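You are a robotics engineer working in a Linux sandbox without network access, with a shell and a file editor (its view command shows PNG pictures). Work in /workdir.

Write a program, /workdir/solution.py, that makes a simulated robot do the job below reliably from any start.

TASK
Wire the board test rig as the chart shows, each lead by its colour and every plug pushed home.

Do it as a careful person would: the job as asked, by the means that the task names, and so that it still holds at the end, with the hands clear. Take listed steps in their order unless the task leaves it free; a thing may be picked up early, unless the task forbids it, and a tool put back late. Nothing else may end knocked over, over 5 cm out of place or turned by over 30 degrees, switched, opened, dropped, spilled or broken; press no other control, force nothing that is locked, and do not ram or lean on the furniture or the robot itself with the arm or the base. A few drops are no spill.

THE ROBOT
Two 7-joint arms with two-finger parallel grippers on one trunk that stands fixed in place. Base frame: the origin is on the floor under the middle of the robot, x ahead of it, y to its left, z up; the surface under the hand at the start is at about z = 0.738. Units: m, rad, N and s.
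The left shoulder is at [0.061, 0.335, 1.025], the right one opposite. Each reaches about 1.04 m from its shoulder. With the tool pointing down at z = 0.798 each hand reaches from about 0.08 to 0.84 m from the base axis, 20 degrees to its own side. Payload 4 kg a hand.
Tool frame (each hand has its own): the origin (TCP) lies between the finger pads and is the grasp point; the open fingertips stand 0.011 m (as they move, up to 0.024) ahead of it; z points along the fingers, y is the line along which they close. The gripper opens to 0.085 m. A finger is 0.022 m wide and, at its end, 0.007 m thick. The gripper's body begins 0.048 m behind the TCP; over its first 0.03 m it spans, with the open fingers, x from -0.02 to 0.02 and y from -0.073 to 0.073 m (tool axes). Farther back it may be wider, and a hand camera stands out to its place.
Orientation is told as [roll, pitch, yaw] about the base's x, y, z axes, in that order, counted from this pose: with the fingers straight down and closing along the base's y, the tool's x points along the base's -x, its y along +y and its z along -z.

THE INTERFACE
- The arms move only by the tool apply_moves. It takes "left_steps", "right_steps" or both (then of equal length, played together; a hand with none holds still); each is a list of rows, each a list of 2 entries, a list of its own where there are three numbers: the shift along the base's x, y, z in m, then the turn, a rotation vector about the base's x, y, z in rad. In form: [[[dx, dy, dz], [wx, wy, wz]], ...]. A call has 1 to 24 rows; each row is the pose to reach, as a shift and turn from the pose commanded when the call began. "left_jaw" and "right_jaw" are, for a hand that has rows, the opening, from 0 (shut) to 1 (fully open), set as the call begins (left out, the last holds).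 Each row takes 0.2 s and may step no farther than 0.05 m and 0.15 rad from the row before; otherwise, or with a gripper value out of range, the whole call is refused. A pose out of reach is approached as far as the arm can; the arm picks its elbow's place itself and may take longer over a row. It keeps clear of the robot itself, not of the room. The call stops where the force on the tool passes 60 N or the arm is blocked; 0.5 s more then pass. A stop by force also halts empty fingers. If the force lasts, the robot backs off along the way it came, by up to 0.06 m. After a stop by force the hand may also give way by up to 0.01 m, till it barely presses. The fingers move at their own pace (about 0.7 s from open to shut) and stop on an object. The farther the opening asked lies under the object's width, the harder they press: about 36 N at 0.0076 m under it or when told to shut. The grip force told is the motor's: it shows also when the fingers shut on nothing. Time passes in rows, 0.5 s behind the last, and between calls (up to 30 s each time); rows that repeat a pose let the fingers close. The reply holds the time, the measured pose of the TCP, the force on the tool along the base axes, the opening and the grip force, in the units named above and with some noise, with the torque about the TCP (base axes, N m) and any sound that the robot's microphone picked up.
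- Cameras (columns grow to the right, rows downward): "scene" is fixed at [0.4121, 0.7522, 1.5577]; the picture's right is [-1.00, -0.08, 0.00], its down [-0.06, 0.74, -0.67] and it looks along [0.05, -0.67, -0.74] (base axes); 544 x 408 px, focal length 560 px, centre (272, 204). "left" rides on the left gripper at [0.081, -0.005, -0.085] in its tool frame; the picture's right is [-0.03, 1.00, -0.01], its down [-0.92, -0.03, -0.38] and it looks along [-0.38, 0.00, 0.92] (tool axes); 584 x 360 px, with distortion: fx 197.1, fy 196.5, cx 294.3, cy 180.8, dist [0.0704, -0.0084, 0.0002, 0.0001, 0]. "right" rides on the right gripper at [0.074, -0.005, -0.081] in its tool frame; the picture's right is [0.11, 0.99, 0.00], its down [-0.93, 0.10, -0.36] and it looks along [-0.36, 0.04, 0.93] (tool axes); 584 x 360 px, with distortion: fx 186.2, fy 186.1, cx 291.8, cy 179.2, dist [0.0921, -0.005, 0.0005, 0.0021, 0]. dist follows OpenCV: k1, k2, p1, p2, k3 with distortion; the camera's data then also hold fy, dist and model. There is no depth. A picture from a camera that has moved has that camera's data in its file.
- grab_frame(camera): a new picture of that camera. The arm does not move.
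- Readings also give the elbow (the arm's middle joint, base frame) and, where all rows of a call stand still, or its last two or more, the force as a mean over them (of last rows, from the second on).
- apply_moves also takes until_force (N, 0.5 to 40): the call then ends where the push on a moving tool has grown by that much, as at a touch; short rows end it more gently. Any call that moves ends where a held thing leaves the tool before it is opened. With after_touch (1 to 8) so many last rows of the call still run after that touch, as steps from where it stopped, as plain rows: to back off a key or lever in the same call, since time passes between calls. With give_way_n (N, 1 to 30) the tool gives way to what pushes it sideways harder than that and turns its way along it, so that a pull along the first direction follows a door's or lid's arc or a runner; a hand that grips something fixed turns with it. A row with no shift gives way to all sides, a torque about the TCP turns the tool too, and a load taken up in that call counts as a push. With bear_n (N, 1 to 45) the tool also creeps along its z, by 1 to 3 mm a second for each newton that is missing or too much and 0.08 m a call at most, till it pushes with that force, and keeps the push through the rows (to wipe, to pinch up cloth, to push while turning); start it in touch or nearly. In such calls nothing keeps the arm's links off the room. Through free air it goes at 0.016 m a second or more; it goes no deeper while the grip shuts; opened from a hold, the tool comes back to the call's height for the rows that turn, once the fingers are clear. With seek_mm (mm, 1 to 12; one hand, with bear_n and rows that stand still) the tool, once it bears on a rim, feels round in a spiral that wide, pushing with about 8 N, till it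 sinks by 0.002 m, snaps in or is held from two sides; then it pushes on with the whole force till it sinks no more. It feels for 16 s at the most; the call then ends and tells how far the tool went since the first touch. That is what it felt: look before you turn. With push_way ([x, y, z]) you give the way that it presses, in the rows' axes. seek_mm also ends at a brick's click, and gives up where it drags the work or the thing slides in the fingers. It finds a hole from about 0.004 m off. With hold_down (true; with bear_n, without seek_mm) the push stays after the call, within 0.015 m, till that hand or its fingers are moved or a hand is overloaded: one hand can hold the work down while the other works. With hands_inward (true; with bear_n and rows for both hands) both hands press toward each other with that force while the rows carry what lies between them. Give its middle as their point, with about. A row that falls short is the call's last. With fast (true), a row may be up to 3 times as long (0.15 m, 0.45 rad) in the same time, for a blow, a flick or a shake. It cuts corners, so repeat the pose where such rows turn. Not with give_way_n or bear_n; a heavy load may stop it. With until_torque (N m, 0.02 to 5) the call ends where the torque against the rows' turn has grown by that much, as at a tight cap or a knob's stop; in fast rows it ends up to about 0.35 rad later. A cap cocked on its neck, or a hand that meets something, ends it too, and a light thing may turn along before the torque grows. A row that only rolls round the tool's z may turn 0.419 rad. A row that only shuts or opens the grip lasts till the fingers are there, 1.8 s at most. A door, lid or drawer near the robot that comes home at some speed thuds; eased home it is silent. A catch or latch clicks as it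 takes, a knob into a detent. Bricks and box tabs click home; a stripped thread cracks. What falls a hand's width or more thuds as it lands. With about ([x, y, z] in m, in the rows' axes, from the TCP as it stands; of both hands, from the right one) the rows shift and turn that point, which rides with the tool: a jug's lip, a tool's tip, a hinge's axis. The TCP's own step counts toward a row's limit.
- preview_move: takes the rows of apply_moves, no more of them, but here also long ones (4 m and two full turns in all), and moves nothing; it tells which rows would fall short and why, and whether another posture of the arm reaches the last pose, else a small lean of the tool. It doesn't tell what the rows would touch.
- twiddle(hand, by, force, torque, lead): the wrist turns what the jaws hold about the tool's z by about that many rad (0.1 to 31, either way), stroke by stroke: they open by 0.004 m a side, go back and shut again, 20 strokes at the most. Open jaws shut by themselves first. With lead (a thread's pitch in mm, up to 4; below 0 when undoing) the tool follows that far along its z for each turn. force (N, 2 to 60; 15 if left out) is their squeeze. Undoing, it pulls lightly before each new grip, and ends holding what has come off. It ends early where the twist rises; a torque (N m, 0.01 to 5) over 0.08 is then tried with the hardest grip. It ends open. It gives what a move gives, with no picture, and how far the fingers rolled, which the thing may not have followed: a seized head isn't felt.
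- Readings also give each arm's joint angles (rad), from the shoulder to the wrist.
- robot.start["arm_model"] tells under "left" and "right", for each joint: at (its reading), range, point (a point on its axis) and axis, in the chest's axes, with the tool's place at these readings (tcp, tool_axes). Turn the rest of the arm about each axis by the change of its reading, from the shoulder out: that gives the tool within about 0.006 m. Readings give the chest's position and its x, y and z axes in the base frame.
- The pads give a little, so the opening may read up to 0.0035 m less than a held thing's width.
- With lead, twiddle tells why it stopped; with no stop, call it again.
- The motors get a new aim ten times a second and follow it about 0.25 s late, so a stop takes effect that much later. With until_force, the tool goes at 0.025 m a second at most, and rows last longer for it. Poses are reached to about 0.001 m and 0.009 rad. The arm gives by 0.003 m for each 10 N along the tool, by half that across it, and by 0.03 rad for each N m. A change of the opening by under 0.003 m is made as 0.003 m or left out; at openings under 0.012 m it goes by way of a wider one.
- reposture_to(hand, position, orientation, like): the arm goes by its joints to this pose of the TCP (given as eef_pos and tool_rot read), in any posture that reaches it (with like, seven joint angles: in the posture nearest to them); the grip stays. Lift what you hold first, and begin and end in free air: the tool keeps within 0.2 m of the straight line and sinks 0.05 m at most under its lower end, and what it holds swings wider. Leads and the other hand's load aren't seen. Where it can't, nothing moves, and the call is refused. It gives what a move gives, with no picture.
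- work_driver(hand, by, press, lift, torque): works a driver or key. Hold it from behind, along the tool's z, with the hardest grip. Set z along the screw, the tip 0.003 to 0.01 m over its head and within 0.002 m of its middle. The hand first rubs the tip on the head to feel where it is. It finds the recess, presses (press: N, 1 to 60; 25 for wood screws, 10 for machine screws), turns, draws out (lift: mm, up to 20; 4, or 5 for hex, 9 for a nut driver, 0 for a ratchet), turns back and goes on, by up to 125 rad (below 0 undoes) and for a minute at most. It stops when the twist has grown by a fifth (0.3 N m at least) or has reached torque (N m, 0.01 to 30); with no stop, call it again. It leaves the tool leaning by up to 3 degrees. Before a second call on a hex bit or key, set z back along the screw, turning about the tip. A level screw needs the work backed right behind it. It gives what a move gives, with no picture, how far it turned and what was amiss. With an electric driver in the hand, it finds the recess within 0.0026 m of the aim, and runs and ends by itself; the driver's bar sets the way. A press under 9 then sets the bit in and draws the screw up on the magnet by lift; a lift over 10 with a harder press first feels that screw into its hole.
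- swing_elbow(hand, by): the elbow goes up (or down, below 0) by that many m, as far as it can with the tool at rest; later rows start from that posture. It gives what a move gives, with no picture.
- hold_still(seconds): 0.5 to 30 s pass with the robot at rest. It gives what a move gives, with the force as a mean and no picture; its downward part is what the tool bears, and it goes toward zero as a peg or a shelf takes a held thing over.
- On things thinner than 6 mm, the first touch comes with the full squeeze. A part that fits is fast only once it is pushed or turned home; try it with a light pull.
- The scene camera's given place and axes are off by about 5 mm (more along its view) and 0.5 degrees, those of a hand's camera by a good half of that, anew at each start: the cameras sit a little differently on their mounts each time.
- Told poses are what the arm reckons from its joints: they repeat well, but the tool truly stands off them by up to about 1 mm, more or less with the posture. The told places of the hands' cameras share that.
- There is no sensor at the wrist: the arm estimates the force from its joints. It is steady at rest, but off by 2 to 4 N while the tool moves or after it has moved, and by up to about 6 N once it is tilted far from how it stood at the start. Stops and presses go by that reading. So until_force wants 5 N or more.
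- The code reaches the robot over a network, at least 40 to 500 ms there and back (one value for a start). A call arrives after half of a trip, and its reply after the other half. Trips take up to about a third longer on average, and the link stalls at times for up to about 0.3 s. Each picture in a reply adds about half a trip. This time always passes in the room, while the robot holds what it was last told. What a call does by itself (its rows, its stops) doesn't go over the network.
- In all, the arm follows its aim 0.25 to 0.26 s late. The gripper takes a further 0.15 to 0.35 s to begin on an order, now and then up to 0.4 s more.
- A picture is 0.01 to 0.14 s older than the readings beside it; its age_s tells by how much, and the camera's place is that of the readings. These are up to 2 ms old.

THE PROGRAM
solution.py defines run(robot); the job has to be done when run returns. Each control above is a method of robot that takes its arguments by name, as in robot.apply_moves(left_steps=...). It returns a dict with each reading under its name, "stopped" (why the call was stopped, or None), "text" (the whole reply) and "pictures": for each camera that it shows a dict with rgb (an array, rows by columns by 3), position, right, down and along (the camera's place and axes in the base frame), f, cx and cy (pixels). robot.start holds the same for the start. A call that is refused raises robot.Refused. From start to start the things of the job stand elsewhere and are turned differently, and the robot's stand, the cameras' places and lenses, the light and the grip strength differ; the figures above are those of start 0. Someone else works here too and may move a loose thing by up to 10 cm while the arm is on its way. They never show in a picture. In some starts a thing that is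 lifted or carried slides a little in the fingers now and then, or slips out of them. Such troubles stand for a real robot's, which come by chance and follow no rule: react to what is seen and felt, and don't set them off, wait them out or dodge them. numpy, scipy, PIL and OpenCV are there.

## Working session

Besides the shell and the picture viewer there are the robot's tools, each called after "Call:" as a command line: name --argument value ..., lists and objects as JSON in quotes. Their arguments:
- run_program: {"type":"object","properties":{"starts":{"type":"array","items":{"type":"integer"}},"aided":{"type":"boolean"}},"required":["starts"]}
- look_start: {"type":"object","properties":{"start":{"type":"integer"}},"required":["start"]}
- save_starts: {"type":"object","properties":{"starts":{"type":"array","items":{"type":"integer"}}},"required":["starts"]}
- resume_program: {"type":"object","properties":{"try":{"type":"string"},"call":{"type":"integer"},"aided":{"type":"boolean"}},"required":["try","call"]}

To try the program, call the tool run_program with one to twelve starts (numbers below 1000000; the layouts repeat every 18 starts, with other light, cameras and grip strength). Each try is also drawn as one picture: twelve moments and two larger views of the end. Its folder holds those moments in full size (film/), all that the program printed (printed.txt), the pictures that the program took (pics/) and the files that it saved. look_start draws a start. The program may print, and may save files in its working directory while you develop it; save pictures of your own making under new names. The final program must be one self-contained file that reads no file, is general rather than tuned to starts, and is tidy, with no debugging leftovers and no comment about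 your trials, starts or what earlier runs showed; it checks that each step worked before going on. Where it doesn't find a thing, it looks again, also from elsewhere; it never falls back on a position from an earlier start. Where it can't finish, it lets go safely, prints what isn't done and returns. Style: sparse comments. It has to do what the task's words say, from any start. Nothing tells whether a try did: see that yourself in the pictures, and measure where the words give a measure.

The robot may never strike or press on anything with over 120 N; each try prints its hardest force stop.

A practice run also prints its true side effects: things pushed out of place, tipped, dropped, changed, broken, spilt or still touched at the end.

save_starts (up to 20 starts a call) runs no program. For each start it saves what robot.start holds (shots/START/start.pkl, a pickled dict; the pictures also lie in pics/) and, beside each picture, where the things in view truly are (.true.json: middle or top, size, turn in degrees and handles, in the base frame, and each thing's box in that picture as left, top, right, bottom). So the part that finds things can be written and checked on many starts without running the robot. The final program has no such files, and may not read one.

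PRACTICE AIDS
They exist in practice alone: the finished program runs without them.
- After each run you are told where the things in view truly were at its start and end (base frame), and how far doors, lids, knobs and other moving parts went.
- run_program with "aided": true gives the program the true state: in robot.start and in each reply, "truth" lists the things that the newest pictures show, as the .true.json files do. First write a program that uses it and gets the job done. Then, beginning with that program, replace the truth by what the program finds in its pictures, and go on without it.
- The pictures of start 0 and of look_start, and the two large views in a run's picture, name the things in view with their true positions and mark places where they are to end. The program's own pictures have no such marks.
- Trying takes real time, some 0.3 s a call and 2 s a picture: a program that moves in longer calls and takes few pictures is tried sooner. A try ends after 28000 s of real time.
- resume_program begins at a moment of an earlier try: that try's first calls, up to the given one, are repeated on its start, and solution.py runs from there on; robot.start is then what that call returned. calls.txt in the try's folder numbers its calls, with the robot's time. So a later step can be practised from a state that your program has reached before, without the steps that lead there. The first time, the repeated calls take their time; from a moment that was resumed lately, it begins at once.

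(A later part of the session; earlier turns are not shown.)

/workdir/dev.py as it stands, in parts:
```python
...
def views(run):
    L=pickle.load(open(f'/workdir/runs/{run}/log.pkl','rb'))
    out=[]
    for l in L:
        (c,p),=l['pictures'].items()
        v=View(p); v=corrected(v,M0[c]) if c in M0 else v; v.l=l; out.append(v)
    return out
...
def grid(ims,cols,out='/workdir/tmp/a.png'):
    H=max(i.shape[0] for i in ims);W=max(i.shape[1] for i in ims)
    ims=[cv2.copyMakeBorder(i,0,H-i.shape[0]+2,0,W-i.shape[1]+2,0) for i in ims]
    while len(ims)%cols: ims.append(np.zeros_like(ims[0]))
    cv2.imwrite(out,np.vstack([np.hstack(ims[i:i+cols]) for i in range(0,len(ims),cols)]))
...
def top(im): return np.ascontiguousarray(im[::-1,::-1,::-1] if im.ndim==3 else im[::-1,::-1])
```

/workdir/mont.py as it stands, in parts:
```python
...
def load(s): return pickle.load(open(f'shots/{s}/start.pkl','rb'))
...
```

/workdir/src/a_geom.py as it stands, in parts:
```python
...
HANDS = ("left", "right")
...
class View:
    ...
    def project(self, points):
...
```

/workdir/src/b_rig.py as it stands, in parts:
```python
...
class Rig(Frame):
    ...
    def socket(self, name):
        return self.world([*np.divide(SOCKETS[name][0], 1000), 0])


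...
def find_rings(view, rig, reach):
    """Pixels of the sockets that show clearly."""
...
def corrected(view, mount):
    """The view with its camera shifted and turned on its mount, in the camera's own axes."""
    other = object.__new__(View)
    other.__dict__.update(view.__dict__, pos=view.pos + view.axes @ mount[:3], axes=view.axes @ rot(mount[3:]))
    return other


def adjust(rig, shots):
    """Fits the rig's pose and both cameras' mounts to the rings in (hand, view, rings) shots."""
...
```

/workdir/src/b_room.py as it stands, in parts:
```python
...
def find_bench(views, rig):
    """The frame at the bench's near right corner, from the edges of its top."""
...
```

Call:
run_program --starts '[900000,19,20,21,22,23,24,25,8,27,32,34]'

```text
start 900000: the program crashed; ended at 0 s after 0 calls; force stops 0; side effects: none; picture: runs/020_start900000/film.png
truly, at the start (base frame, m): grey test lead middle [0.74, 0.143, 0.74]; grey barrel plug middle [0.714, 0.243, 0.743], turned 8.0 degrees; grey barrel plug middle [0.756, 0.246, 0.743], turned -24.0 degrees; red test lead middle [0.442, 0.235, 0.74]; red banana plug middle [0.465, 0.342, 0.743], turned -21.0 degrees; red banana plug middle [0.503, 0.327, 0.743], turned 159.0 degrees; yellow test lead middle [0.542, 0.289, 0.74]; yellow banana plug middle [0.638, 0.359, 0.743], turned 102.0 degrees; yellow banana plug middle [0.631, 0.317, 0.742], turned -90.0 degrees; black test lead middle [0.407, -0.288, 0.74]; black banana plug middle [0.517, -0.289, 0.743], turned -104.0 degrees; black banana plug middle [0.506, -0.328, 0.743], turned 76.0 degrees; blue test lead middle [0.412, -0.465, 0.744]; blue banana plug middle [0.486, -0.409, 0.743], turned -60.0 degrees; blue banana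 plug middle [0.541, -0.472, 0.743], turned 140.0 degrees; green test lead middle [0.319, -0.481, 0.74]
truly, at the end (base frame, m): grey test lead middle [0.74, 0.143, 0.74]; grey barrel plug middle [0.714, 0.243, 0.743], turned 8.0 degrees; grey barrel plug middle [0.756, 0.246, 0.743], turned -24.0 degrees; red test lead middle [0.442, 0.235, 0.74]; red banana plug middle [0.465, 0.342, 0.743], turned -21.0 degrees; red banana plug middle [0.503, 0.327, 0.743], turned 159.0 degrees; yellow test lead middle [0.542, 0.289, 0.74]; yellow banana plug middle [0.638, 0.359, 0.743], turned 102.0 degrees; yellow banana plug middle [0.631, 0.317, 0.742], turned -90.0 degrees; black test lead middle [0.407, -0.288, 0.74]; black banana plug middle [0.517, -0.289, 0.743], turned -104.0 degrees; black banana plug middle [0.506, -0.328, 0.743], turned 76.0 degrees; blue test lead middle [0.412, -0.465, 0.744]; blue banana plug middle [0.486, -0.409, 0.743], turned -60.0 degrees; blue banana plug middle [0.541, -0.472, 0.743], turned 140.0 degrees; green test lead middle [0.319, -0.481, 0.74]
0.8738500679784752 [0.5353 0.0007 0.788 ] -0.12217304763960307
[]
Traceback (most recent call last):
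  File "solution.py", line 666, in run
    for h in sorted(HANDS,key=lambda h:-abs(b.aims[h][1])): over(h,0,[0,20],[10,0,20])
                                                            ~~~~^^^^^^^^^^^^^^^^^^^^^^
  File "solution.py", line 664, in over
    def over(h,dx,yaws,pitches): V.append((h,b.look_at(h,rig.centre+[dx,side[h]*0.35,-0.05],0.27,yaws,pitches)))
                                             ~~~~~~~~~^^^^^^^^^^^^^^^^^^^^^^^^^^^^^^^^^^^^^^^^^^^^^^^^^^^^^^^^
  File "solution.py", line 624, in look_at
    self.go(hand, aims, [0.25 * (i + j) for i in range(len(yaws)) for j in range(len(pitches))])
    ~~~~~~~^^^^^^^^^^^^^^^^^^^^^^^^^^^^^^^^^^^^^^^^^^^^^^^^^^^^^^^^^^^^^^^^^^^^^^^^^^^^^^^^^^^^^
  File "solution.py", line 618, in go
    return self.start_best(self.plan(hand, np.array(aims)[:, None], costs))
           ~~~~~~~~~~~~~~~^^^^^^^^^^^^^^^^^^^^^^^^^^^^^^^^^^^^^^^^^^^^^^^^^
  File "solution.py", line 613, in start_best
    raise Trouble("no arm can get there")
<run_path>.Trouble: no arm can get there

start 19: the program ran to its end; ended at 59 s after 23 calls; force stops 0; side effects: none; picture: runs/020_start19/film.png
truly, at the start (base frame, m): grey test lead middle [0.552, 0.323, 0.745]; grey barrel plug middle [0.528, 0.422, 0.747], turned -18.0 degrees; grey barrel plug middle [0.628, 0.419, 0.747], turned -56.0 degrees; red test lead middle [0.394, 0.324, 0.746]; red banana plug middle [0.392, 0.423, 0.747], turned -6.0 degrees; red banana plug middle [0.373, 0.427, 0.747], turned -1.0 degrees; yellow test lead middle [0.458, 0.338, 0.745]; yellow banana plug middle [0.468, 0.423, 0.747], turned -28.0 degrees; yellow banana plug middle [0.493, 0.455, 0.747], turned 159.0 degrees; black test lead middle [0.404, -0.205, 0.745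]; black banana plug middle [0.515, -0.198, 0.747], turned -100.0 degrees; black banana plug middle [0.507, -0.237, 0.747], turned 80.0 degrees; blue test lead middle [0.356, -0.273, 0.745]; blue banana plug middle [0.463, -0.263, 0.747], turned -102.0 degrees; blue banana plug middle [0.456, -0.338, 0.747], turned 60.0 degrees; green test lead middle [0.32, -0.462, 0.745]
truly, at the end (base frame, m): grey test lead middle [0.552, 0.323, 0.745]; grey barrel plug middle [0.528, 0.422, 0.747], turned -18.0 degrees; grey barrel plug middle [0.628, 0.419, 0.747], turned -56.0 degrees; red test lead middle [0.394, 0.324, 0.746]; red banana plug middle [0.392, 0.423, 0.747], turned -6.0 degrees; red banana plug middle [0.373, 0.427, 0.747], turned -1.0 degrees; yellow test lead middle [0.458, 0.338, 0.745]; yellow banana plug middle [0.468, 0.423, 0.747], turned -28.0 degrees; yellow banana plug middle [0.493, 0.455, 0.747], turned 159.0 degrees; black test lead middle [0.404, -0.205, 0.745]; black banana plug middle [0.515, -0.198, 0.747], turned -100.0 degrees; black banana plug middle [0.507, -0.237, 0.747], turned 80.0 degrees; blue test lead middle [0.356, -0.273, 0.745]; blue banana plug middle [0.463, -0.263, 0.747], turned -102.0 degrees; blue banana plug middle [0.456, -0.338, 0.747], turned 60.0 degrees; green test lead middle [0.32, -0.462, 0.745]
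0.8776576280630554 [0.503  0.0651 0.788 ] -0.12217304763960307
[('apply', 3.5), ('grab_', 0.7), ('apply', 4.1), ('apply', 4.2), ('grab_', 0.6), ('apply', 2.7), ('grab_', 1.0), ('apply', 3.5), ('grab_', 1.3), ('apply', 3.0), ('grab_', 0.8), ('apply', 2.6), ('grab_', 1.1), ('apply', 4.1), ('apply', 4.0), ('grab_', 2.3), ('apply', 3.3), ('apply', 3.0), ('grab_', 0.9), ('apply', 2.8), ('grab_', 0.7), ('apply', 2.3), ('grab_', 1.0)]

start 20: the program ran to its end; ended at 55 s after 25 calls; force stops 0; side effects: none; picture: runs/020_start20/film.png
truly, at the start (base frame, m): grey test lead middle [0.595, 0.185, 0.744]; grey barrel plug middle [0.584, 0.291, 0.747], turned -90.0 degrees; grey barrel plug middle [0.624, 0.288, 0.747], turned -108.0 degrees; red test lead middle [0.357, 0.243, 0.745]; red banana plug middle [0.332, 0.346, 0.747], turned -142.0 degrees; red banana plug middle [0.368, 0.35, 0.747], turned 178.0 degrees; yellow test lead middle [0.49, 0.341, 0.745]; yellow banana plug middle [0.473, 0.476, 0.747], turned 1.0 degrees; yellow banana plug middle [0.531, 0.41, 0.747], turned -171.0 degrees; black test lead middle [0.5, -0.273, 0.746]; black banana plug middle [0.602, -0.236, 0.747], turned 100.0 degrees; black banana plug middle [0.61, -0.277, 0.747], turned 100.0 degrees; blue test lead middle [0.394, -0.346, 0.743]; blue banana plug middle [0.476, -0.278, 0.747], turned 85.0 degrees; blue banana plug middle [0.503, -0.341, 0.747], turned 115.0 degrees; green test lead middle [0.525, -0.498, 0.745]
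truly, at the end (base frame, m): grey test lead middle [0.595, 0.185, 0.744]; grey barrel plug middle [0.584, 0.291, 0.747], turned -90.0 degrees; grey barrel plug middle [0.624, 0.288, 0.747], turned -108.0 degrees; red test lead middle [0.357, 0.243, 0.745]; red banana plug middle [0.332, 0.346, 0.747], turned -142.0 degrees; red banana plug middle [0.368, 0.35, 0.747], turned 178.0 degrees; yellow test lead middle [0.49, 0.341, 0.745]; yellow banana plug middle [0.473, 0.476, 0.747], turned 1.0 degrees; yellow banana plug middle [0.531, 0.41, 0.747], turned -171.0 degrees; black test lead middle [0.5, -0.273, 0.746]; black banana plug middle [0.602, -0.236, 0.747], turned 100.0 degrees; black banana plug middle [0.61, -0.277, 0.747], turned 100.0 degrees; blue test lead middle [0.394, -0.346, 0.743]; blue banana plug middle [0.476, -0.278, 0.747], turned 85.0 degrees; blue banana plug middle [0.503, -0.341, 0.747], turned 115.0 degrees; green test lead middle [0.525, -0.498, 0.745]
0.8751422034574443 [0.5909 0.0484 0.788 ] -0.017453292519943295
[('apply', 3.9), ('grab_', 0.6), ('repos', 2.7), ('repos', 1.5), ('repos', 3.2), ('repos', 0.8), ('grab_', 0.7), ('apply', 2.1), ('grab_', 0.6), ('apply', 2.8), ('grab_', 0.8), ('apply', 2.7), ('grab_', 0.5), ('apply', 2.3), ('grab_', 0.8), ('apply', 2.1), ('grab_', 0.6), ('apply', 2.6), ('grab_', 0.7), ('repos', 3.7), ('grab_', 0.9), ('apply', 3.2), ('apply', 2.9), ('apply', 3.5), ('grab_', 1.7)]

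start 21: the program ran to its end; ended at 50 s after 22 calls; force stops 0; side effects: none; picture: runs/020_start21/film.png
truly, at the start (base frame, m): grey test lead middle [0.666, 0.28, 0.749]; grey barrel plug middle [0.682, 0.365, 0.751], turned -170.0 degrees; grey barrel plug middle [0.707, 0.378, 0.751], turned 160.0 degrees; red test lead middle [0.494, 0.283, 0.75]; red banana plug middle [0.494, 0.405, 0.751], turned -157.0 degrees; red banana plug middle [0.496, 0.365, 0.751], turned -10.0 degrees; yellow test lead middle [0.53, 0.329, 0.749]; yellow banana plug middle [0.569, 0.433, 0.751], turned -37.0 degrees; yellow banana plug middle [0.601, 0.409, 0.751], turned 144.0 degrees; black test lead middle [0.441, -0.227, 0.749]; black banana plug middle [0.55, -0.236, 0.751], turned -105.0 degrees; black banana plug middle [0.539, -0.274, 0.751], turned 75.0 degrees; blue test lead middle [0.312, -0.2, 0.747]; blue banana plug middle [0.428, -0.233, 0.751], turned 59.0 degrees; blue banana plug middle [0.372, -0.28, 0.751], turned 75.0 degrees; green test lead middle [0.414, -0.4, 0.751]
truly, at the end (base frame, m): grey test lead middle [0.666, 0.28, 0.749]; grey barrel plug middle [0.682, 0.365, 0.751], turned -170.0 degrees; grey barrel plug middle [0.707, 0.378, 0.751], turned 160.0 degrees; red test lead middle [0.494, 0.283, 0.75]; red banana plug middle [0.494, 0.405, 0.751], turned -157.0 degrees; red banana plug middle [0.496, 0.365, 0.751], turned -10.0 degrees; yellow test lead middle [0.53, 0.329, 0.749]; yellow banana plug middle [0.569, 0.433, 0.751], turned -37.0 degrees; yellow banana plug middle [0.601, 0.409, 0.751], turned 144.0 degrees; black test lead middle [0.441, -0.227, 0.749]; black banana plug middle [0.55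, -0.236, 0.751], turned -105.0 degrees; black banana plug middle [0.539, -0.274, 0.751], turned 75.0 degrees; blue test lead middle [0.312, -0.2, 0.747]; blue banana plug middle [0.428, -0.233, 0.751], turned 59.0 degrees; blue banana plug middle [0.372, -0.28, 0.751], turned 75.0 degrees; green test lead middle [0.414, -0.4, 0.751]
0.8808083328640676 [0.6321 0.0186 0.788 ] -0.08726646259971647
[('apply', 3.6), ('grab_', 1.1), ('apply', 3.2), ('apply', 3.1), ('apply', 2.8), ('grab_', 1.7), ('apply', 2.4), ('grab_', 1.4), ('apply', 2.8), ('grab_', 2.6), ('apply', 3.0), ('grab_', 1.1), ('apply', 2.7), ('grab_', 1.9), ('apply', 2.2), ('grab_', 1.0), ('apply', 2.5), ('grab_', 1.5), ('apply', 3.2), ('grab_', 1.0), ('apply', 2.7), ('grab_', 1.4)]

start 22: the program ran to its end; ended at 55 s after 25 calls; force stops 0; side effects: none; picture: runs/020_start22/film.png
truly, at the start (base frame, m): grey test lead middle [0.516, 0.337, 0.737]; grey barrel plug middle [0.545, 0.409, 0.739], turned -58.0 degrees; grey barrel plug middle [0.609, 0.415, 0.739], turned 143.0 degrees; red test lead middle [0.368, 0.308, 0.737]; red banana plug middle [0.36, 0.409, 0.739], turned -2.0 degrees; red banana plug middle [0.394, 0.421, 0.739], turned 175.0 degrees; yellow test lead middle [0.439, 0.357, 0.738]; yellow banana plug middle [0.439, 0.477, 0.739], turned -27.0 degrees; yellow banana plug middle [0.49, 0.442, 0.739], turned -32.0 degrees; black test lead middle [0.392, -0.217, 0.738]; black banana plug middle [0.513, -0.201, 0.739], turned -79.0 degrees; black banana plug middle [0.482, -0.257, 0.739], turned 84.0 degrees; blue test lead middle [0.278, -0.301, 0.737]; blue banana plug middle [0.379, -0.218, 0.74], turned 25.0 degrees; blue banana plug middle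 [0.368, -0.296, 0.739], turned 121.0 degrees; green test lead middle [0.442, -0.247, 0.741]
truly, at the end (base frame, m): grey test lead middle [0.516, 0.337, 0.737]; grey barrel plug middle [0.545, 0.409, 0.739], turned -58.0 degrees; grey barrel plug middle [0.609, 0.415, 0.739], turned 143.0 degrees; red test lead middle [0.368, 0.308, 0.737]; red banana plug middle [0.36, 0.409, 0.739], turned -2.0 degrees; red banana plug middle [0.394, 0.421, 0.739], turned 175.0 degrees; yellow test lead middle [0.439, 0.357, 0.738]; yellow banana plug middle [0.439, 0.477, 0.739], turned -27.0 degrees; yellow banana plug middle [0.49, 0.442, 0.739], turned -32.0 degrees; black test lead middle [0.392, -0.217, 0.738]; black banana plug middle [0.513, -0.201, 0.739], turned -79.0 degrees; black banana plug middle [0.482, -0.257, 0.739], turned 84.0 degrees; blue test lead middle [0.278, -0.301, 0.737]; blue banana plug middle [0.379, -0.218, 0.74], turned 25.0 degrees; blue banana plug middle [0.368, -0.296, 0.739], turned 121.0 degrees; green test lead middle [0.442, -0.247, 0.741]
0.8757545444137474 [0.491  0.0809 0.788 ] 0.29670597283903605
[('apply', 3.1), ('grab_', 6.6), ('apply', 2.8), ('apply', 3.7), ('apply', 2.7), ('grab_', 1.3), ('apply', 2.4), ('grab_', 0.7), ('apply', 2.9), ('grab_', 1.0), ('apply', 2.9), ('grab_', 0.7), ('apply', 2.5), ('grab_', 0.9), ('repos', 3.4), ('repos', 3.3), ('grab_', 0.8), ('apply', 2.3), ('grab_', 0.6), ('apply', 2.5), ('grab_', 0.7), ('repos', 2.2), ('repos', 2.1), ('repos', 0.9), ('grab_', 0.6)]

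start 23: the program ran to its end; ended at 72 s after 27 calls; force stops 0; side effects: none; picture: runs/020_start23/film.png
truly, at the start (base frame, m): grey test lead middle [0.432, 0.35, 0.742]; grey barrel plug middle [0.413, 0.421, 0.743], turned -153.0 degrees; grey barrel plug middle [0.536, 0.435, 0.743], turned 128.0 degrees; red test lead middle [0.353, 0.286, 0.741]; red banana plug middle [0.312, 0.385, 0.743], turned 3.0 degrees; red banana plug middle [0.335, 0.39, 0.743], turned -163.0 degrees; yellow test lead middle [0.434, 0.246, 0.741]; yellow banana plug middle [0.376, 0.339, 0.747], turned -173.0 degrees; yellow banana plug middle [0.41, 0.354, 0.744], turned -96.0 degrees; black test lead middle [0.451, -0.221, 0.741]; black banana plug middle [0.554, -0.181, 0.743], turned -97.0 degrees; black banana plug middle [0.558, -0.221, 0.743], turned 97.0 degrees; blue test lead middle [0.512, -0.213, 0.741]; blue banana plug middle [0.619, -0.237, 0.743], turned -114.0 degrees; blue banana plug middle [0.602, -0.274, 0.743], turned 67.0 degrees; green test lead middle [0.383, -0.365, 0.741]
truly, at the end (base frame, m): grey test lead middle [0.432, 0.35, 0.742]; grey barrel plug middle [0.413, 0.421, 0.743], turned -153.0 degrees; grey barrel plug middle [0.536, 0.435, 0.743], turned 128.0 degrees; red test lead middle [0.353, 0.286, 0.741]; red banana plug middle [0.312, 0.385, 0.743], turned 3.0 degrees; red banana plug middle [0.335, 0.39, 0.743], turned -163.0 degrees; yellow test lead middle [0.434, 0.246, 0.741]; yellow banana plug middle [0.376, 0.339, 0.747], turned -173.0 degrees; yellow banana plug middle [0.41, 0.354, 0.744], turned -96.0 degrees; black test lead middle [0.451, -0.221, 0.741]; black banana plug middle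 [0.554, -0.181, 0.743], turned -97.0 degrees; black banana plug middle [0.558, -0.221, 0.743], turned 97.0 degrees; blue test lead middle [0.512, -0.213, 0.741]; blue banana plug middle [0.619, -0.237, 0.743], turned -114.0 degrees; blue banana plug middle [0.602, -0.274, 0.743], turned 67.0 degrees; green test lead middle [0.383, -0.365, 0.741]
0.8706059040081181 [0.5125 0.062  0.788 ] 0.12217304763960307
[('apply', 3.4), ('grab_', 0.7), ('apply', 3.2), ('apply', 2.9), ('apply', 3.1), ('grab_', 0.7), ('apply', 3.2), ('apply', 3.5), ('apply', 3.1), ('grab_', 0.8), ('apply', 2.8), ('grab_', 1.3), ('apply', 3.0), ('grab_', 1.0), ('apply', 2.5), ('grab_', 1.0), ('repos', 3.5), ('repos', 1.6), ('repos', 3.2), ('grab_', 3.9), ('apply', 2.6), ('grab_', 1.0), ('apply', 2.8), ('grab_', 3.5), ('repos', 3.5), ('repos', 2.8), ('grab_', 1.2)]

start 24: the program ran to its end; ended at 58 s after 24 calls; force stops 0; side effects: none; picture: runs/020_start24/film.png
truly, at the start (base frame, m): grey test lead middle [0.497, 0.336, 0.733]; grey barrel plug middle [0.44, 0.437, 0.735], turned 15.0 degrees; grey barrel plug middle [0.459, 0.407, 0.735], turned -136.0 degrees; red test lead middle [0.371, 0.288, 0.733]; red banana plug middle [0.296, 0.354, 0.735], turned 34.0 degrees; red banana plug middle [0.337, 0.398, 0.735], turned -163.0 degrees; yellow test lead middle [0.461, 0.174, 0.732]; yellow banana plug middle [0.451, 0.284, 0.735], turned -84.0 degrees; yellow banana plug middle [0.492, 0.28, 0.736], turned 165.0 degrees; black test lead middle [0.403, -0.244, 0.733]; black banana plug middle [0.507, -0.209, 0.735], turned -84.0 degrees; black banana plug middle [0.51, -0.249, 0.735], turned -90.0 degrees; blue test lead middle [0.497, -0.261, 0.733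]; blue banana plug middle [0.582, -0.192, 0.735], turned -65.0 degrees; blue banana plug middle [0.599, -0.228, 0.735], turned 115.0 degrees; green test lead middle [0.39, -0.363, 0.733]
truly, at the end (base frame, m): grey test lead middle [0.497, 0.336, 0.733]; grey barrel plug middle [0.44, 0.437, 0.735], turned 15.0 degrees; grey barrel plug middle [0.459, 0.407, 0.735], turned -136.0 degrees; red test lead middle [0.371, 0.288, 0.733]; red banana plug middle [0.296, 0.354, 0.735], turned 34.0 degrees; red banana plug middle [0.337, 0.398, 0.735], turned -163.0 degrees; yellow test lead middle [0.461, 0.174, 0.732]; yellow banana plug middle [0.451, 0.284, 0.735], turned -84.0 degrees; yellow banana plug middle [0.492, 0.28, 0.736], turned 165.0 degrees; black test lead middle [0.403, -0.244, 0.733]; black banana plug middle [0.507, -0.209, 0.735], turned -84.0 degrees; black banana plug middle [0.51, -0.249, 0.735], turned -90.0 degrees; blue test lead middle [0.497, -0.261, 0.733]; blue banana plug middle [0.582, -0.192, 0.735], turned -65.0 degrees; blue banana plug middle [0.599, -0.228, 0.735], turned 115.0 degrees; green test lead middle [0.39, -0.363, 0.733]
0.8757016343746022 [0.4801 0.0416 0.788 ] -0.2617993877991494
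[('apply', 3.9), ('grab_', 1.1), ('apply', 3.0), ('apply', 3.0), ('apply', 3.2), ('grab_', 1.4), ('apply', 2.4), ('grab_', 4.0), ('apply', 2.7), ('grab_', 1.9), ('apply', 2.9), ('grab_', 3.4), ('apply', 2.0), ('grab_', 1.1), ('repos', 3.8), ('repos', 3.5), ('grab_', 1.0), ('apply', 2.7), ('grab_', 1.1), ('apply', 2.7), ('grab_', 0.8), ('repos', 3.0), ('repos', 2.9), ('grab_', 0.8)]

start 25: the program ran to its end; ended at 53 s after 24 calls; force stops 0; side effects: none; picture: runs/020_start25/film.png
truly, at the start (base frame, m): grey test lead middle [0.55, 0.32, 0.752]; grey barrel plug middle [0.548, 0.427, 0.755], turned -11.0 degrees; grey barrel plug middle [0.588, 0.42, 0.755], turned 172.0 degrees; red test lead middle [0.334, 0.319, 0.754]; red banana plug middle [0.283, 0.408, 0.755], turned 28.0 degrees; red banana plug middle [0.301, 0.413, 0.755], turned -52.0 degrees; yellow test lead middle [0.366, 0.359, 0.753]; yellow banana plug middle [0.344, 0.467, 0.755], turned 3.0 degrees; yellow banana plug middle [0.384, 0.468, 0.755], turned -178.0 degrees; black test lead middle [0.414, -0.172, 0.753]; black banana plug middle [0.517, -0.153, 0.755], turned -87.0 degrees; black banana plug middle [0.521, -0.193, 0.755], turned 96.0 degrees; blue test lead middle [0.306, -0.274, 0.751]; blue banana plug middle [0.406, -0.166, 0.755], turned 143.0 degrees; blue banana plug middle [0.393, -0.317, 0.755], turned 105.0 degrees; green test lead middle [0.459, -0.255, 0.753]
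truly, at the end (base frame, m): grey test lead middle [0.55, 0.32, 0.752]; grey barrel plug middle [0.548, 0.427, 0.755], turned -11.0 degrees; grey barrel plug middle [0.588, 0.42, 0.755], turned 172.0 degrees; red test lead middle [0.334, 0.319, 0.754]; red banana plug middle [0.283, 0.408, 0.755], turned 28.0 degrees; red banana plug middle [0.301, 0.413, 0.755], turned -52.0 degrees; yellow test lead middle [0.366, 0.359, 0.753]; yellow banana plug middle [0.344, 0.467, 0.755], turned 3.0 degrees; yellow banana plug middle [0.384, 0.468, 0.755], turned -178.0 degrees; black test lead middle [0.414, -0.172, 0.753]; black banana plug middle [0.517, -0.153, 0.755], turned -87.0 degrees; black banana plug middle [0.521, -0.193, 0.755], turned 96.0 degrees; blue test lead middle [0.306, -0.274, 0.751]; blue banana plug middle [0.406, -0.166, 0.755], turned 143.0 degrees; blue banana plug middle [0.393, -0.317, 0.755], turned 105.0 degrees; green test lead middle [0.459, -0.255, 0.753]
0.8333461712807375 [0.459  0.1559 0.788 ] -0.2617993877991494
[('apply', 3.1), ('grab_', 1.2), ('apply', 1.9), ('grab_', 2.7), ('apply', 2.7), ('apply', 3.0), ('apply', 3.3), ('grab_', 1.9), ('apply', 2.6), ('grab_', 1.2), ('apply', 2.4), ('grab_', 0.8), ('apply', 2.5), ('grab_', 1.3), ('apply', 2.5), ('grab_', 0.8), ('apply', 3.7), ('apply', 3.7), ('grab_', 0.8), ('repos', 1.9), ('repos', 2.1), ('grab_', 1.0), ('apply', 2.8), ('grab_', 1.7)]

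start 8: the program crashed; ended at 0 s after 0 calls; force stops 0; side effects: none; picture: runs/020_start8/film.png
truly, at the start (base frame, m): grey test lead middle [0.662, 0.046, 0.735]; grey barrel plug middle [0.627, 0.138, 0.737], turned -69.0 degrees; grey barrel plug middle [0.655, 0.138, 0.736], turned -131.0 degrees; red test lead middle [0.546, 0.182, 0.735]; red banana plug middle [0.499, 0.255, 0.736], turned 4.0 degrees; red banana plug middle [0.504, 0.295, 0.736], turned -163.0 degrees; yellow test lead middle [0.601, 0.245, 0.734]; yellow banana plug middle [0.55, 0.357, 0.736], turned 5.0 degrees; yellow banana plug middle [0.655, 0.347, 0.736], turned -175.0 degrees; black test lead middle [0.511, -0.357, 0.735]; black banana plug middle [0.608, -0.34, 0.736], turned 148.0 degrees; black banana plug middle [0.59, -0.388, 0.736], turned -156.0 degrees; blue test lead middle [0.455, -0.385, 0.736]; blue banana plug middle [0.521, -0.393, 0.737], turned 52.0 degrees; blue banana plug middle [0.572, -0.416, 0.737], turned 154.0 degrees; green test lead middle [0.48, -0.508, 0.734]
truly, at the end (base frame, m): grey test lead middle [0.662, 0.046, 0.735]; grey barrel plug middle [0.627, 0.138, 0.737], turned -69.0 degrees; grey barrel plug middle [0.655, 0.138, 0.736], turned -131.0 degrees; red test lead middle [0.546, 0.182, 0.735]; red banana plug middle [0.499, 0.255, 0.736], turned 4.0 degrees; red banana plug middle [0.504, 0.295, 0.736], turned -163.0 degrees; yellow test lead middle [0.601, 0.245, 0.734]; yellow banana plug middle [0.55, 0.357, 0.736], turned 5.0 degrees; yellow banana plug middle [0.655, 0.347, 0.736], turned -175.0 degrees; black test lead middle [0.511, -0.357, 0.735]; black banana plug middle [0.608, -0.34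, 0.736], turned 148.0 degrees; black banana plug middle [0.59, -0.388, 0.736], turned -156.0 degrees; blue test lead middle [0.455, -0.385, 0.736]; blue banana plug middle [0.521, -0.393, 0.737], turned 52.0 degrees; blue banana plug middle [0.572, -0.416, 0.737], turned 154.0 degrees; green test lead middle [0.48, -0.508, 0.734]
0.8713202067599201 [ 0.5774 -0.1186  0.788 ] -0.15707963267948966
[]
Traceback (most recent call last):
  File "solution.py", line 666, in run
    for h in sorted(HANDS,key=lambda h:-abs(b.aims[h][1])): over(h,0,[0,20],[10,0,20])
                                                            ~~~~^^^^^^^^^^^^^^^^^^^^^^
  File "solution.py", line 664, in over
    def over(h,dx,yaws,pitches): V.append((h,b.look_at(h,rig.centre+[dx,side[h]*0.35,-0.05],0.27,yaws,pitches)))
                                             ~~~~~~~~~^^^^^^^^^^^^^^^^^^^^^^^^^^^^^^^^^^^^^^^^^^^^^^^^^^^^^^^^
  File "solution.py", line 624, in look_at
    self.go(hand, aims, [0.25 * (i + j) for i in range(len(yaws)) for j in range(len(pitches))])
    ~~~~~~~^^^^^^^^^^^^^^^^^^^^^^^^^^^^^^^^^^^^^^^^^^^^^^^^^^^^^^^^^^^^^^^^^^^^^^^^^^^^^^^^^^^^^
  File "solution.py", line 618, in go
    return self.start_best(self.plan(hand, np.array(aims)[:, None], costs))
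           ~~~~~~~~~~~~~~~^^^^^^^^^^^^^^^^^^^^^^^^^^^^^^^^^^^^^^^^^^^^^^^^^
  File "solution.py", line 613, in start_best
    raise Trouble("no arm can get there")
<run_path>.Trouble: no arm can get there

start 27: the program crashed; ended at 0 s after 0 calls; force stops 0; side effects: none; picture: runs/020_start27/film.png
truly, at the start (base frame, m): grey test lead middle [0.679, 0.065, 0.738]; grey barrel plug middle [0.632, 0.163, 0.74], turned 28.0 degrees; grey barrel plug middle [0.695, 0.17, 0.74], turned 177.0 degrees; red test lead middle [0.449, 0.2, 0.738]; red banana plug middle [0.48, 0.273, 0.74], turned 157.0 degrees; red banana plug middle [0.444, 0.312, 0.74], turned -31.0 degrees; yellow test lead middle [0.531, 0.217, 0.738]; yellow banana plug middle [0.552, 0.336, 0.74], turned -40.0 degrees; yellow banana plug middle [0.595, 0.288, 0.74], turned -45.0 degrees; black test lead middle [0.381, -0.313, 0.739]; black banana plug middle [0.49, -0.32, 0.74], turned -103.0 degrees; black banana plug middle [0.481, -0.359, 0.74], turned 114.0 degrees; blue test lead middle [0.283, -0.336, 0.739]; blue banana plug middle [0.384, -0.367, 0.74], turned 110.0 degrees; blue banana plug middle [0.334, -0.453, 0.74], turned 40.0 degrees; green test lead middle [0.376, -0.362, 0.739]
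truly, at the end (base frame, m): grey test lead middle [0.679, 0.065, 0.738]; grey barrel plug middle [0.632, 0.163, 0.74], turned 28.0 degrees; grey barrel plug middle [0.695, 0.17, 0.74], turned 177.0 degrees; red test lead middle [0.449, 0.2, 0.738]; red banana plug middle [0.48, 0.273, 0.74], turned 157.0 degrees; red banana plug middle [0.444, 0.312, 0.74], turned -31.0 degrees; yellow test lead middle [0.531, 0.217, 0.738]; yellow banana plug middle [0.552, 0.336, 0.74], turned -40.0 degrees; yellow banana plug middle [0.595, 0.288, 0.74], turned -45.0 degrees; black test lead middle [0.381, -0.313, 0.739]; black banana plug middle [0.49, -0.32, 0.74], turned -103.0 degrees; black banana plug middle [0.481, -0.359, 0.74], turned 114.0 degrees; blue test lead middle [0.283, -0.336, 0.739]; blue banana plug middle [0.384, -0.367, 0.74], turned 110.0 degrees; blue banana plug middle [0.334, -0.453, 0.74], turned 40.0 degrees; green test lead middle [0.376, -0.362, 0.739]
0.8842858709903088 [ 0.5111 -0.0627  0.788 ] -0.6108652381980153
[]
Traceback (most recent call last):
  File "solution.py", line 666, in run
    for h in sorted(HANDS,key=lambda h:-abs(b.aims[h][1])): over(h,0,[0,20],[10,0,20])
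                                                            ~~~~^^^^^^^^^^^^^^^^^^^^^^
  File "solution.py", line 664, in over
    def over(h,dx,yaws,pitches): V.append((h,b.look_at(h,rig.centre+[dx,side[h]*0.35,-0.05],0.27,yaws,pitches)))
                                             ~~~~~~~~~^^^^^^^^^^^^^^^^^^^^^^^^^^^^^^^^^^^^^^^^^^^^^^^^^^^^^^^^
  File "solution.py", line 624, in look_at
    self.go(hand, aims, [0.25 * (i + j) for i in range(len(yaws)) for j in range(len(pitches))])
    ~~~~~~~^^^^^^^^^^^^^^^^^^^^^^^^^^^^^^^^^^^^^^^^^^^^^^^^^^^^^^^^^^^^^^^^^^^^^^^^^^^^^^^^^^^^^
  File "solution.py", line 618, in go
    return self.start_best(self.plan(hand, np.array(aims)[:, None], costs))
           ~~~~~~~~~~~~~~~^^^^^^^^^^^^^^^^^^^^^^^^^^^^^^^^^^^^^^^^^^^^^^^^^
  File "solution.py", line 613, in start_best
    raise Trouble("no arm can get there")
<run_path>.Trouble: no arm can get there

start 32: the program crashed; ended at 27 s after 14 calls; force stops 0; side effects: none; picture: runs/020_start32/film.png
truly, at the start (base frame, m): grey test lead middle [0.591, 0.41, 0.738]; grey barrel plug middle [0.532, 0.512, 0.74], turned 27.0 degrees; grey barrel plug middle [0.59, 0.505, 0.74], turned -156.0 degrees; red test lead middle [0.384, 0.337, 0.738]; red banana plug middle [0.388, 0.451, 0.74], turned -3.0 degrees; red banana plug middle [0.404, 0.431, 0.74], turned -171.0 degrees; yellow test lead middle [0.389, 0.303, 0.739]; yellow banana plug middle [0.482, 0.402, 0.74], turned 129.0 degrees; yellow banana plug middle [0.456, 0.331, 0.74], turned 147.0 degrees; black test lead middle [0.535, -0.184, 0.737]; black banana plug middle [0.632, -0.153, 0.74], turned 115.0 degrees; black banana plug middle [0.644, -0.168, 0.74], turned 99.0 degrees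; blue test lead middle [0.521, -0.141, 0.739]; blue banana plug middle [0.59, -0.235, 0.74], turned 55.0 degrees; blue banana plug middle [0.561, -0.23, 0.74], turned -148.0 degrees; green test lead middle [0.48, -0.334, 0.738]
truly, at the end (base frame, m): grey test lead middle [0.591, 0.41, 0.738]; grey barrel plug middle [0.532, 0.512, 0.74], turned 27.0 degrees; grey barrel plug middle [0.59, 0.505, 0.74], turned -156.0 degrees; red test lead middle [0.384, 0.337, 0.738]; red banana plug middle [0.388, 0.451, 0.74], turned -3.0 degrees; red banana plug middle [0.404, 0.431, 0.74], turned -171.0 degrees; yellow test lead middle [0.389, 0.303, 0.739]; yellow banana plug middle [0.482, 0.402, 0.74], turned 129.0 degrees; yellow banana plug middle [0.456, 0.331, 0.74], turned 147.0 degrees; black test lead middle [0.535, -0.184, 0.737]; black banana plug middle [0.632, -0.153, 0.74], turned 115.0 degrees; black banana plug middle [0.644, -0.168, 0.74], turned 99.0 degrees; blue test lead middle [0.521, -0.141, 0.739]; blue banana plug middle [0.59, -0.235, 0.74], turned 55.0 degrees; blue banana plug middle [0.561, -0.23, 0.74], turned -148.0 degrees; green test lead middle [0.48, -0.334, 0.738]
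0.8497153302688235 [0.5822 0.136  0.788 ] -0.12217304763960307
[('apply', 3.9), ('grab_', 2.2), ('apply', 1.4), ('grab_', 0.9), ('apply', 2.2), ('grab_', 1.5), ('apply', 2.8), ('grab_', 1.0), ('apply', 3.2), ('grab_', 0.9), ('apply', 2.6), ('grab_', 0.9), ('apply', 2.3), ('grab_', 1.1)]
Traceback (most recent call last):
  File "solution.py", line 669, in run
    V.append((h,b.look_at(h,rig.centre,0.22,[85,60,110],[15,5])))
                ~~~~~~~~~^^^^^^^^^^^^^^^^^^^^^^^^^^^^^^^^^^^^^^
  File "solution.py", line 624, in look_at
    self.go(hand, aims, [0.25 * (i + j) for i in range(len(yaws)) for j in range(len(pitches))])
    ~~~~~~~^^^^^^^^^^^^^^^^^^^^^^^^^^^^^^^^^^^^^^^^^^^^^^^^^^^^^^^^^^^^^^^^^^^^^^^^^^^^^^^^^^^^^
  File "solution.py", line 618, in go
    return self.start_best(self.plan(hand, np.array(aims)[:, None], costs))
           ~~~~~~~~~~~~~~~^^^^^^^^^^^^^^^^^^^^^^^^^^^^^^^^^^^^^^^^^^^^^^^^^
  File "solution.py", line 613, in start_best
    raise Trouble("no arm can get there")
<run_path>.Trouble: no arm can get there

start 34: the program ran to its end; ended at 60 s after 23 calls; force stops 0; side effects: none; picture: runs/020_start34/film.png
truly, at the start (base frame, m): grey test lead middle [0.62, 0.265, 0.749]; grey barrel plug middle [0.596, 0.37, 0.751], turned 5.0 degrees; grey barrel plug middle [0.635, 0.37, 0.751], turned -178.0 degrees; red test lead middle [0.374, 0.283, 0.749]; red banana plug middle [0.337, 0.386, 0.751], turned 11.0 degrees; red banana plug middle [0.377, 0.394, 0.751], turned -169.0 degrees; yellow test lead middle [0.461, 0.17, 0.748]; yellow banana plug middle [0.393, 0.257, 0.751], turned 25.0 degrees; yellow banana plug middle [0.429, 0.276, 0.751], turned -147.0 degrees; black test lead middle [0.548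, -0.229, 0.749]; black banana plug middle [0.645, -0.177, 0.751], turned -76.0 degrees; black banana plug middle [0.654, -0.216, 0.751], turned 105.0 degrees; blue test lead middle [0.673, -0.344, 0.75]; blue banana plug middle [0.77, -0.285, 0.751], turned 140.0 degrees; blue banana plug middle [0.74, -0.281, 0.751], turned 133.0 degrees; green test lead middle [0.495, -0.375, 0.749]
truly, at the end (base frame, m): grey test lead middle [0.62, 0.265, 0.749]; grey barrel plug middle [0.596, 0.37, 0.751], turned 5.0 degrees; grey barrel plug middle [0.635, 0.37, 0.751], turned -178.0 degrees; red test lead middle [0.374, 0.283, 0.749]; red banana plug middle [0.337, 0.386, 0.751], turned 11.0 degrees; red banana plug middle [0.377, 0.394, 0.751], turned -169.0 degrees; yellow test lead middle [0.461, 0.17, 0.748]; yellow banana plug middle [0.393, 0.257, 0.751], turned 25.0 degrees; yellow banana plug middle [0.429, 0.276, 0.751], turned -147.0 degrees; black test lead middle [0.548, -0.229, 0.749]; black banana plug middle [0.645, -0.177, 0.751], turned -76.0 degrees; black banana plug middle [0.654, -0.216, 0.751], turned 105.0 degrees; blue test lead middle [0.673, -0.344, 0.75]; blue banana plug middle [0.77, -0.285, 0.751], turned 140.0 degrees; blue banana plug middle [0.74, -0.281, 0.751], turned 133.0 degrees; green test lead middle [0.495, -0.375, 0.749]
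0.7978914159387654 [0.5873 0.0656 0.788 ] 0.3665191429188092
[('apply', 3.8), ('grab_', 1.0), ('apply', 3.8), ('apply', 3.8), ('grab_', 1.6), ('apply', 2.3), ('grab_', 1.3), ('apply', 2.7), ('grab_', 1.1), ('apply', 3.1), ('grab_', 0.7), ('apply', 2.5), ('grab_', 0.8), ('apply', 4.1), ('apply', 4.0), ('grab_', 0.9), ('apply', 3.6), ('apply', 3.5), ('grab_', 0.7), ('apply', 2.5), ('grab_', 0.6), ('apply', 1.8), ('grab_', 0.6)]
```

```bash
ls -l --time-style=full-iso /workdir/runs | tail -12
```

```text
drwxr-xr-x 4 agent agent 4096 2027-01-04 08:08:19.228573963 +0000 020_start19
drwxr-xr-x 4 agent agent 4096 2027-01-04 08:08:03.752573311 +0000 020_start20
drwxr-xr-x 4 agent agent 4096 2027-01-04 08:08:39.596574822 +0000 020_start21
drwxr-xr-x 4 agent agent 4096 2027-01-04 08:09:02.520575789 +0000 020_start22
drwxr-xr-x 4 agent agent 4096 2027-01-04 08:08:21.152574045 +0000 020_start23
drwxr-xr-x 4 agent agent 4096 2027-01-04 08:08:34.972574627 +0000 020_start24
drwxr-xr-x 4 agent agent 4096 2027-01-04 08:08:51.424575321 +0000 020_start25
drwxr-xr-x 4 agent agent 4096 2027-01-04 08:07:50.560572754 +0000 020_start27
drwxr-xr-x 4 agent agent 4096 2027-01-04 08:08:40.228574849 +0000 020_start32
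drwxr-xr-x 4 agent agent 4096 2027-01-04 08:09:02.044575769 +0000 020_start34
drwxr-xr-x 4 agent agent 4096 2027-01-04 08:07:48.108572651 +0000 020_start8
drwxr-xr-x 4 agent agent 4096 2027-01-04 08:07:25.900571714 +0000 020_start900000
```

```bash
cd /workdir
cat >> dev.py <<'E'
def mk(cls,d):
    o=object.__new__(cls); o.__dict__.update(d); return o
def survey(s):
    rig,V,M=pickle.load(open(f'/workdir/tmp/sv{s}.pkl','rb')); return rig,V
SV=[19,20,21,22,23,24,25,34]
E
cat > t8.py <<'E'
from dev import *
ims=[]
for s in SV:
    r,V=pickle.load(open(f'runs/020_start{s}/views.pkl','rb')); rig=mk(Rig,r); V=[(h,mk(View,d)) for h,d in V]
    M={h:np.zeros(6) for h in HANDS}; t=time.time()
    for reach in (0.016,0.004):
        shots=[(h,v,find_rings(corrected(v,M[h]),rig,reach)) for h,v in V]; shots=[x for x in shots if len(x[2])>=3]
        rig,M,play=adjust(rig,shots)
    res=np.concatenate([np.linalg.norm(corrected(v,M[h]+p).project([rig.socket(n) for n in R])-list(R.values()),axis=1) for (h,v,R),p in zip(shots,play)])
    V=[corrected(v,M[h]) for h,v in V]
    B=find_bench(V,rig)
    print(s,rig.centre,round(np.degrees(rig.yaw),2),[len(x[2]) for x in shots],np.percentile(res,[50,90,100]).round(2),(M['left']*1000).round(1),(M['right']*1000).round(1),round(time.time()-t,1),B.centre[:2],round(np.degrees(B.yaw)))
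    rig.bench=B; pickle.dump((rig,V,M),open(f'tmp/sv{s}.pkl','wb'))
    if s in (19,23,25): ims+=[top(v.rgb) for v in V[0:3]+V[5:6]]
grid(ims,3)
E
python3 t8.py
```

```text
19 [0.5043 0.069  0.7928] -7.02 [6, 14, 12, 10, 14, 13, 12, 4] [0.09 0.18 0.25] [ 1.3 -0.1  0.7  1.4  0.8 -0.5] [ 3.   1.2 -0.5 -0.1  5.1  2.5] 6.2 [ 0.1815 -0.5036] -8
20 [0.5895 0.0511 0.794 ] -0.75 [4, 14, 14, 13, 14, 13, 12, 6] [0.11 0.22 0.37] [-0.6 -0.6  5.4 -1.3 -4.8 -4.8] [ -0.6   2.   -1.2 -11.    3.3  -6.8] 6.5 [ 0.4223 -0.6193] 9
21 [0.6292 0.0236 0.7964] -5.59 [4, 14, 12, 11, 11, 11, 11] [0.08 0.17 0.27] [-0.8 -0.9 -0.1  0.1 -2.6 -1.8] [ 1.1 -0.1  3.6  1.  -0.6 -9.4] 5.5 [ 0.3557 -0.5475] -13
22 [0.4922 0.0864 0.784 ] 16.43 [3, 4, 14, 11, 12, 14, 12, 13, 3] [0.08 0.17 0.25] [ 1.5 -1.3 -3.1 -3.5 -8.6 -0.2] [-0.  -0.8 -0.3 -0.4  4.5 -2.5] 6.3 [ 0.226  -0.5385] -4
23 [0.5134 0.0618 0.7889] 8.11 [5, 14, 12, 13, 3, 14, 14, 12, 7] [0.11 0.22 0.34] [-3.7  1.2  1.2  7.1  1.7 -1.7] [-1.3  0.   1.  -0.6 -1.4 -3.5] 6.2 [ 0.3476 -0.5571] 7
24 [0.4801 0.0412 0.7816] -13.9 [4, 13, 13, 11, 14, 14, 10, 8] [0.11 0.2  0.39] [ 2.3 -0.4 -1.5  4.4  2.3 -1. ] [ 0.7  1.3 -2.4  0.2  5.8 -1.3] 6.3 [ 0.3631 -0.5633] 2
25 [0.4556 0.15   0.8006] -14.46 [13, 11, 12, 12, 12, 11, 3] [0.11 0.22 0.27] [ 0.7 -0.1  1.3 -3.7  6.9  0.9] [ 0.5  0.6 -5.7 -0.5 -1.6 -2.9] 6.5 [ 0.3211 -0.5217] 6
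34 [0.5881 0.065  0.7975] 21.62 [13, 12, 13, 14, 11, 12] [0.13 0.24 0.43] [ -3.7   1.8  -5.3  -4.1   0.5 -12.4] [ 1.2 -2.  -2.2  0.3  4.3 -5.7] 6.0 [ 0.4951 -0.5723] 13
```

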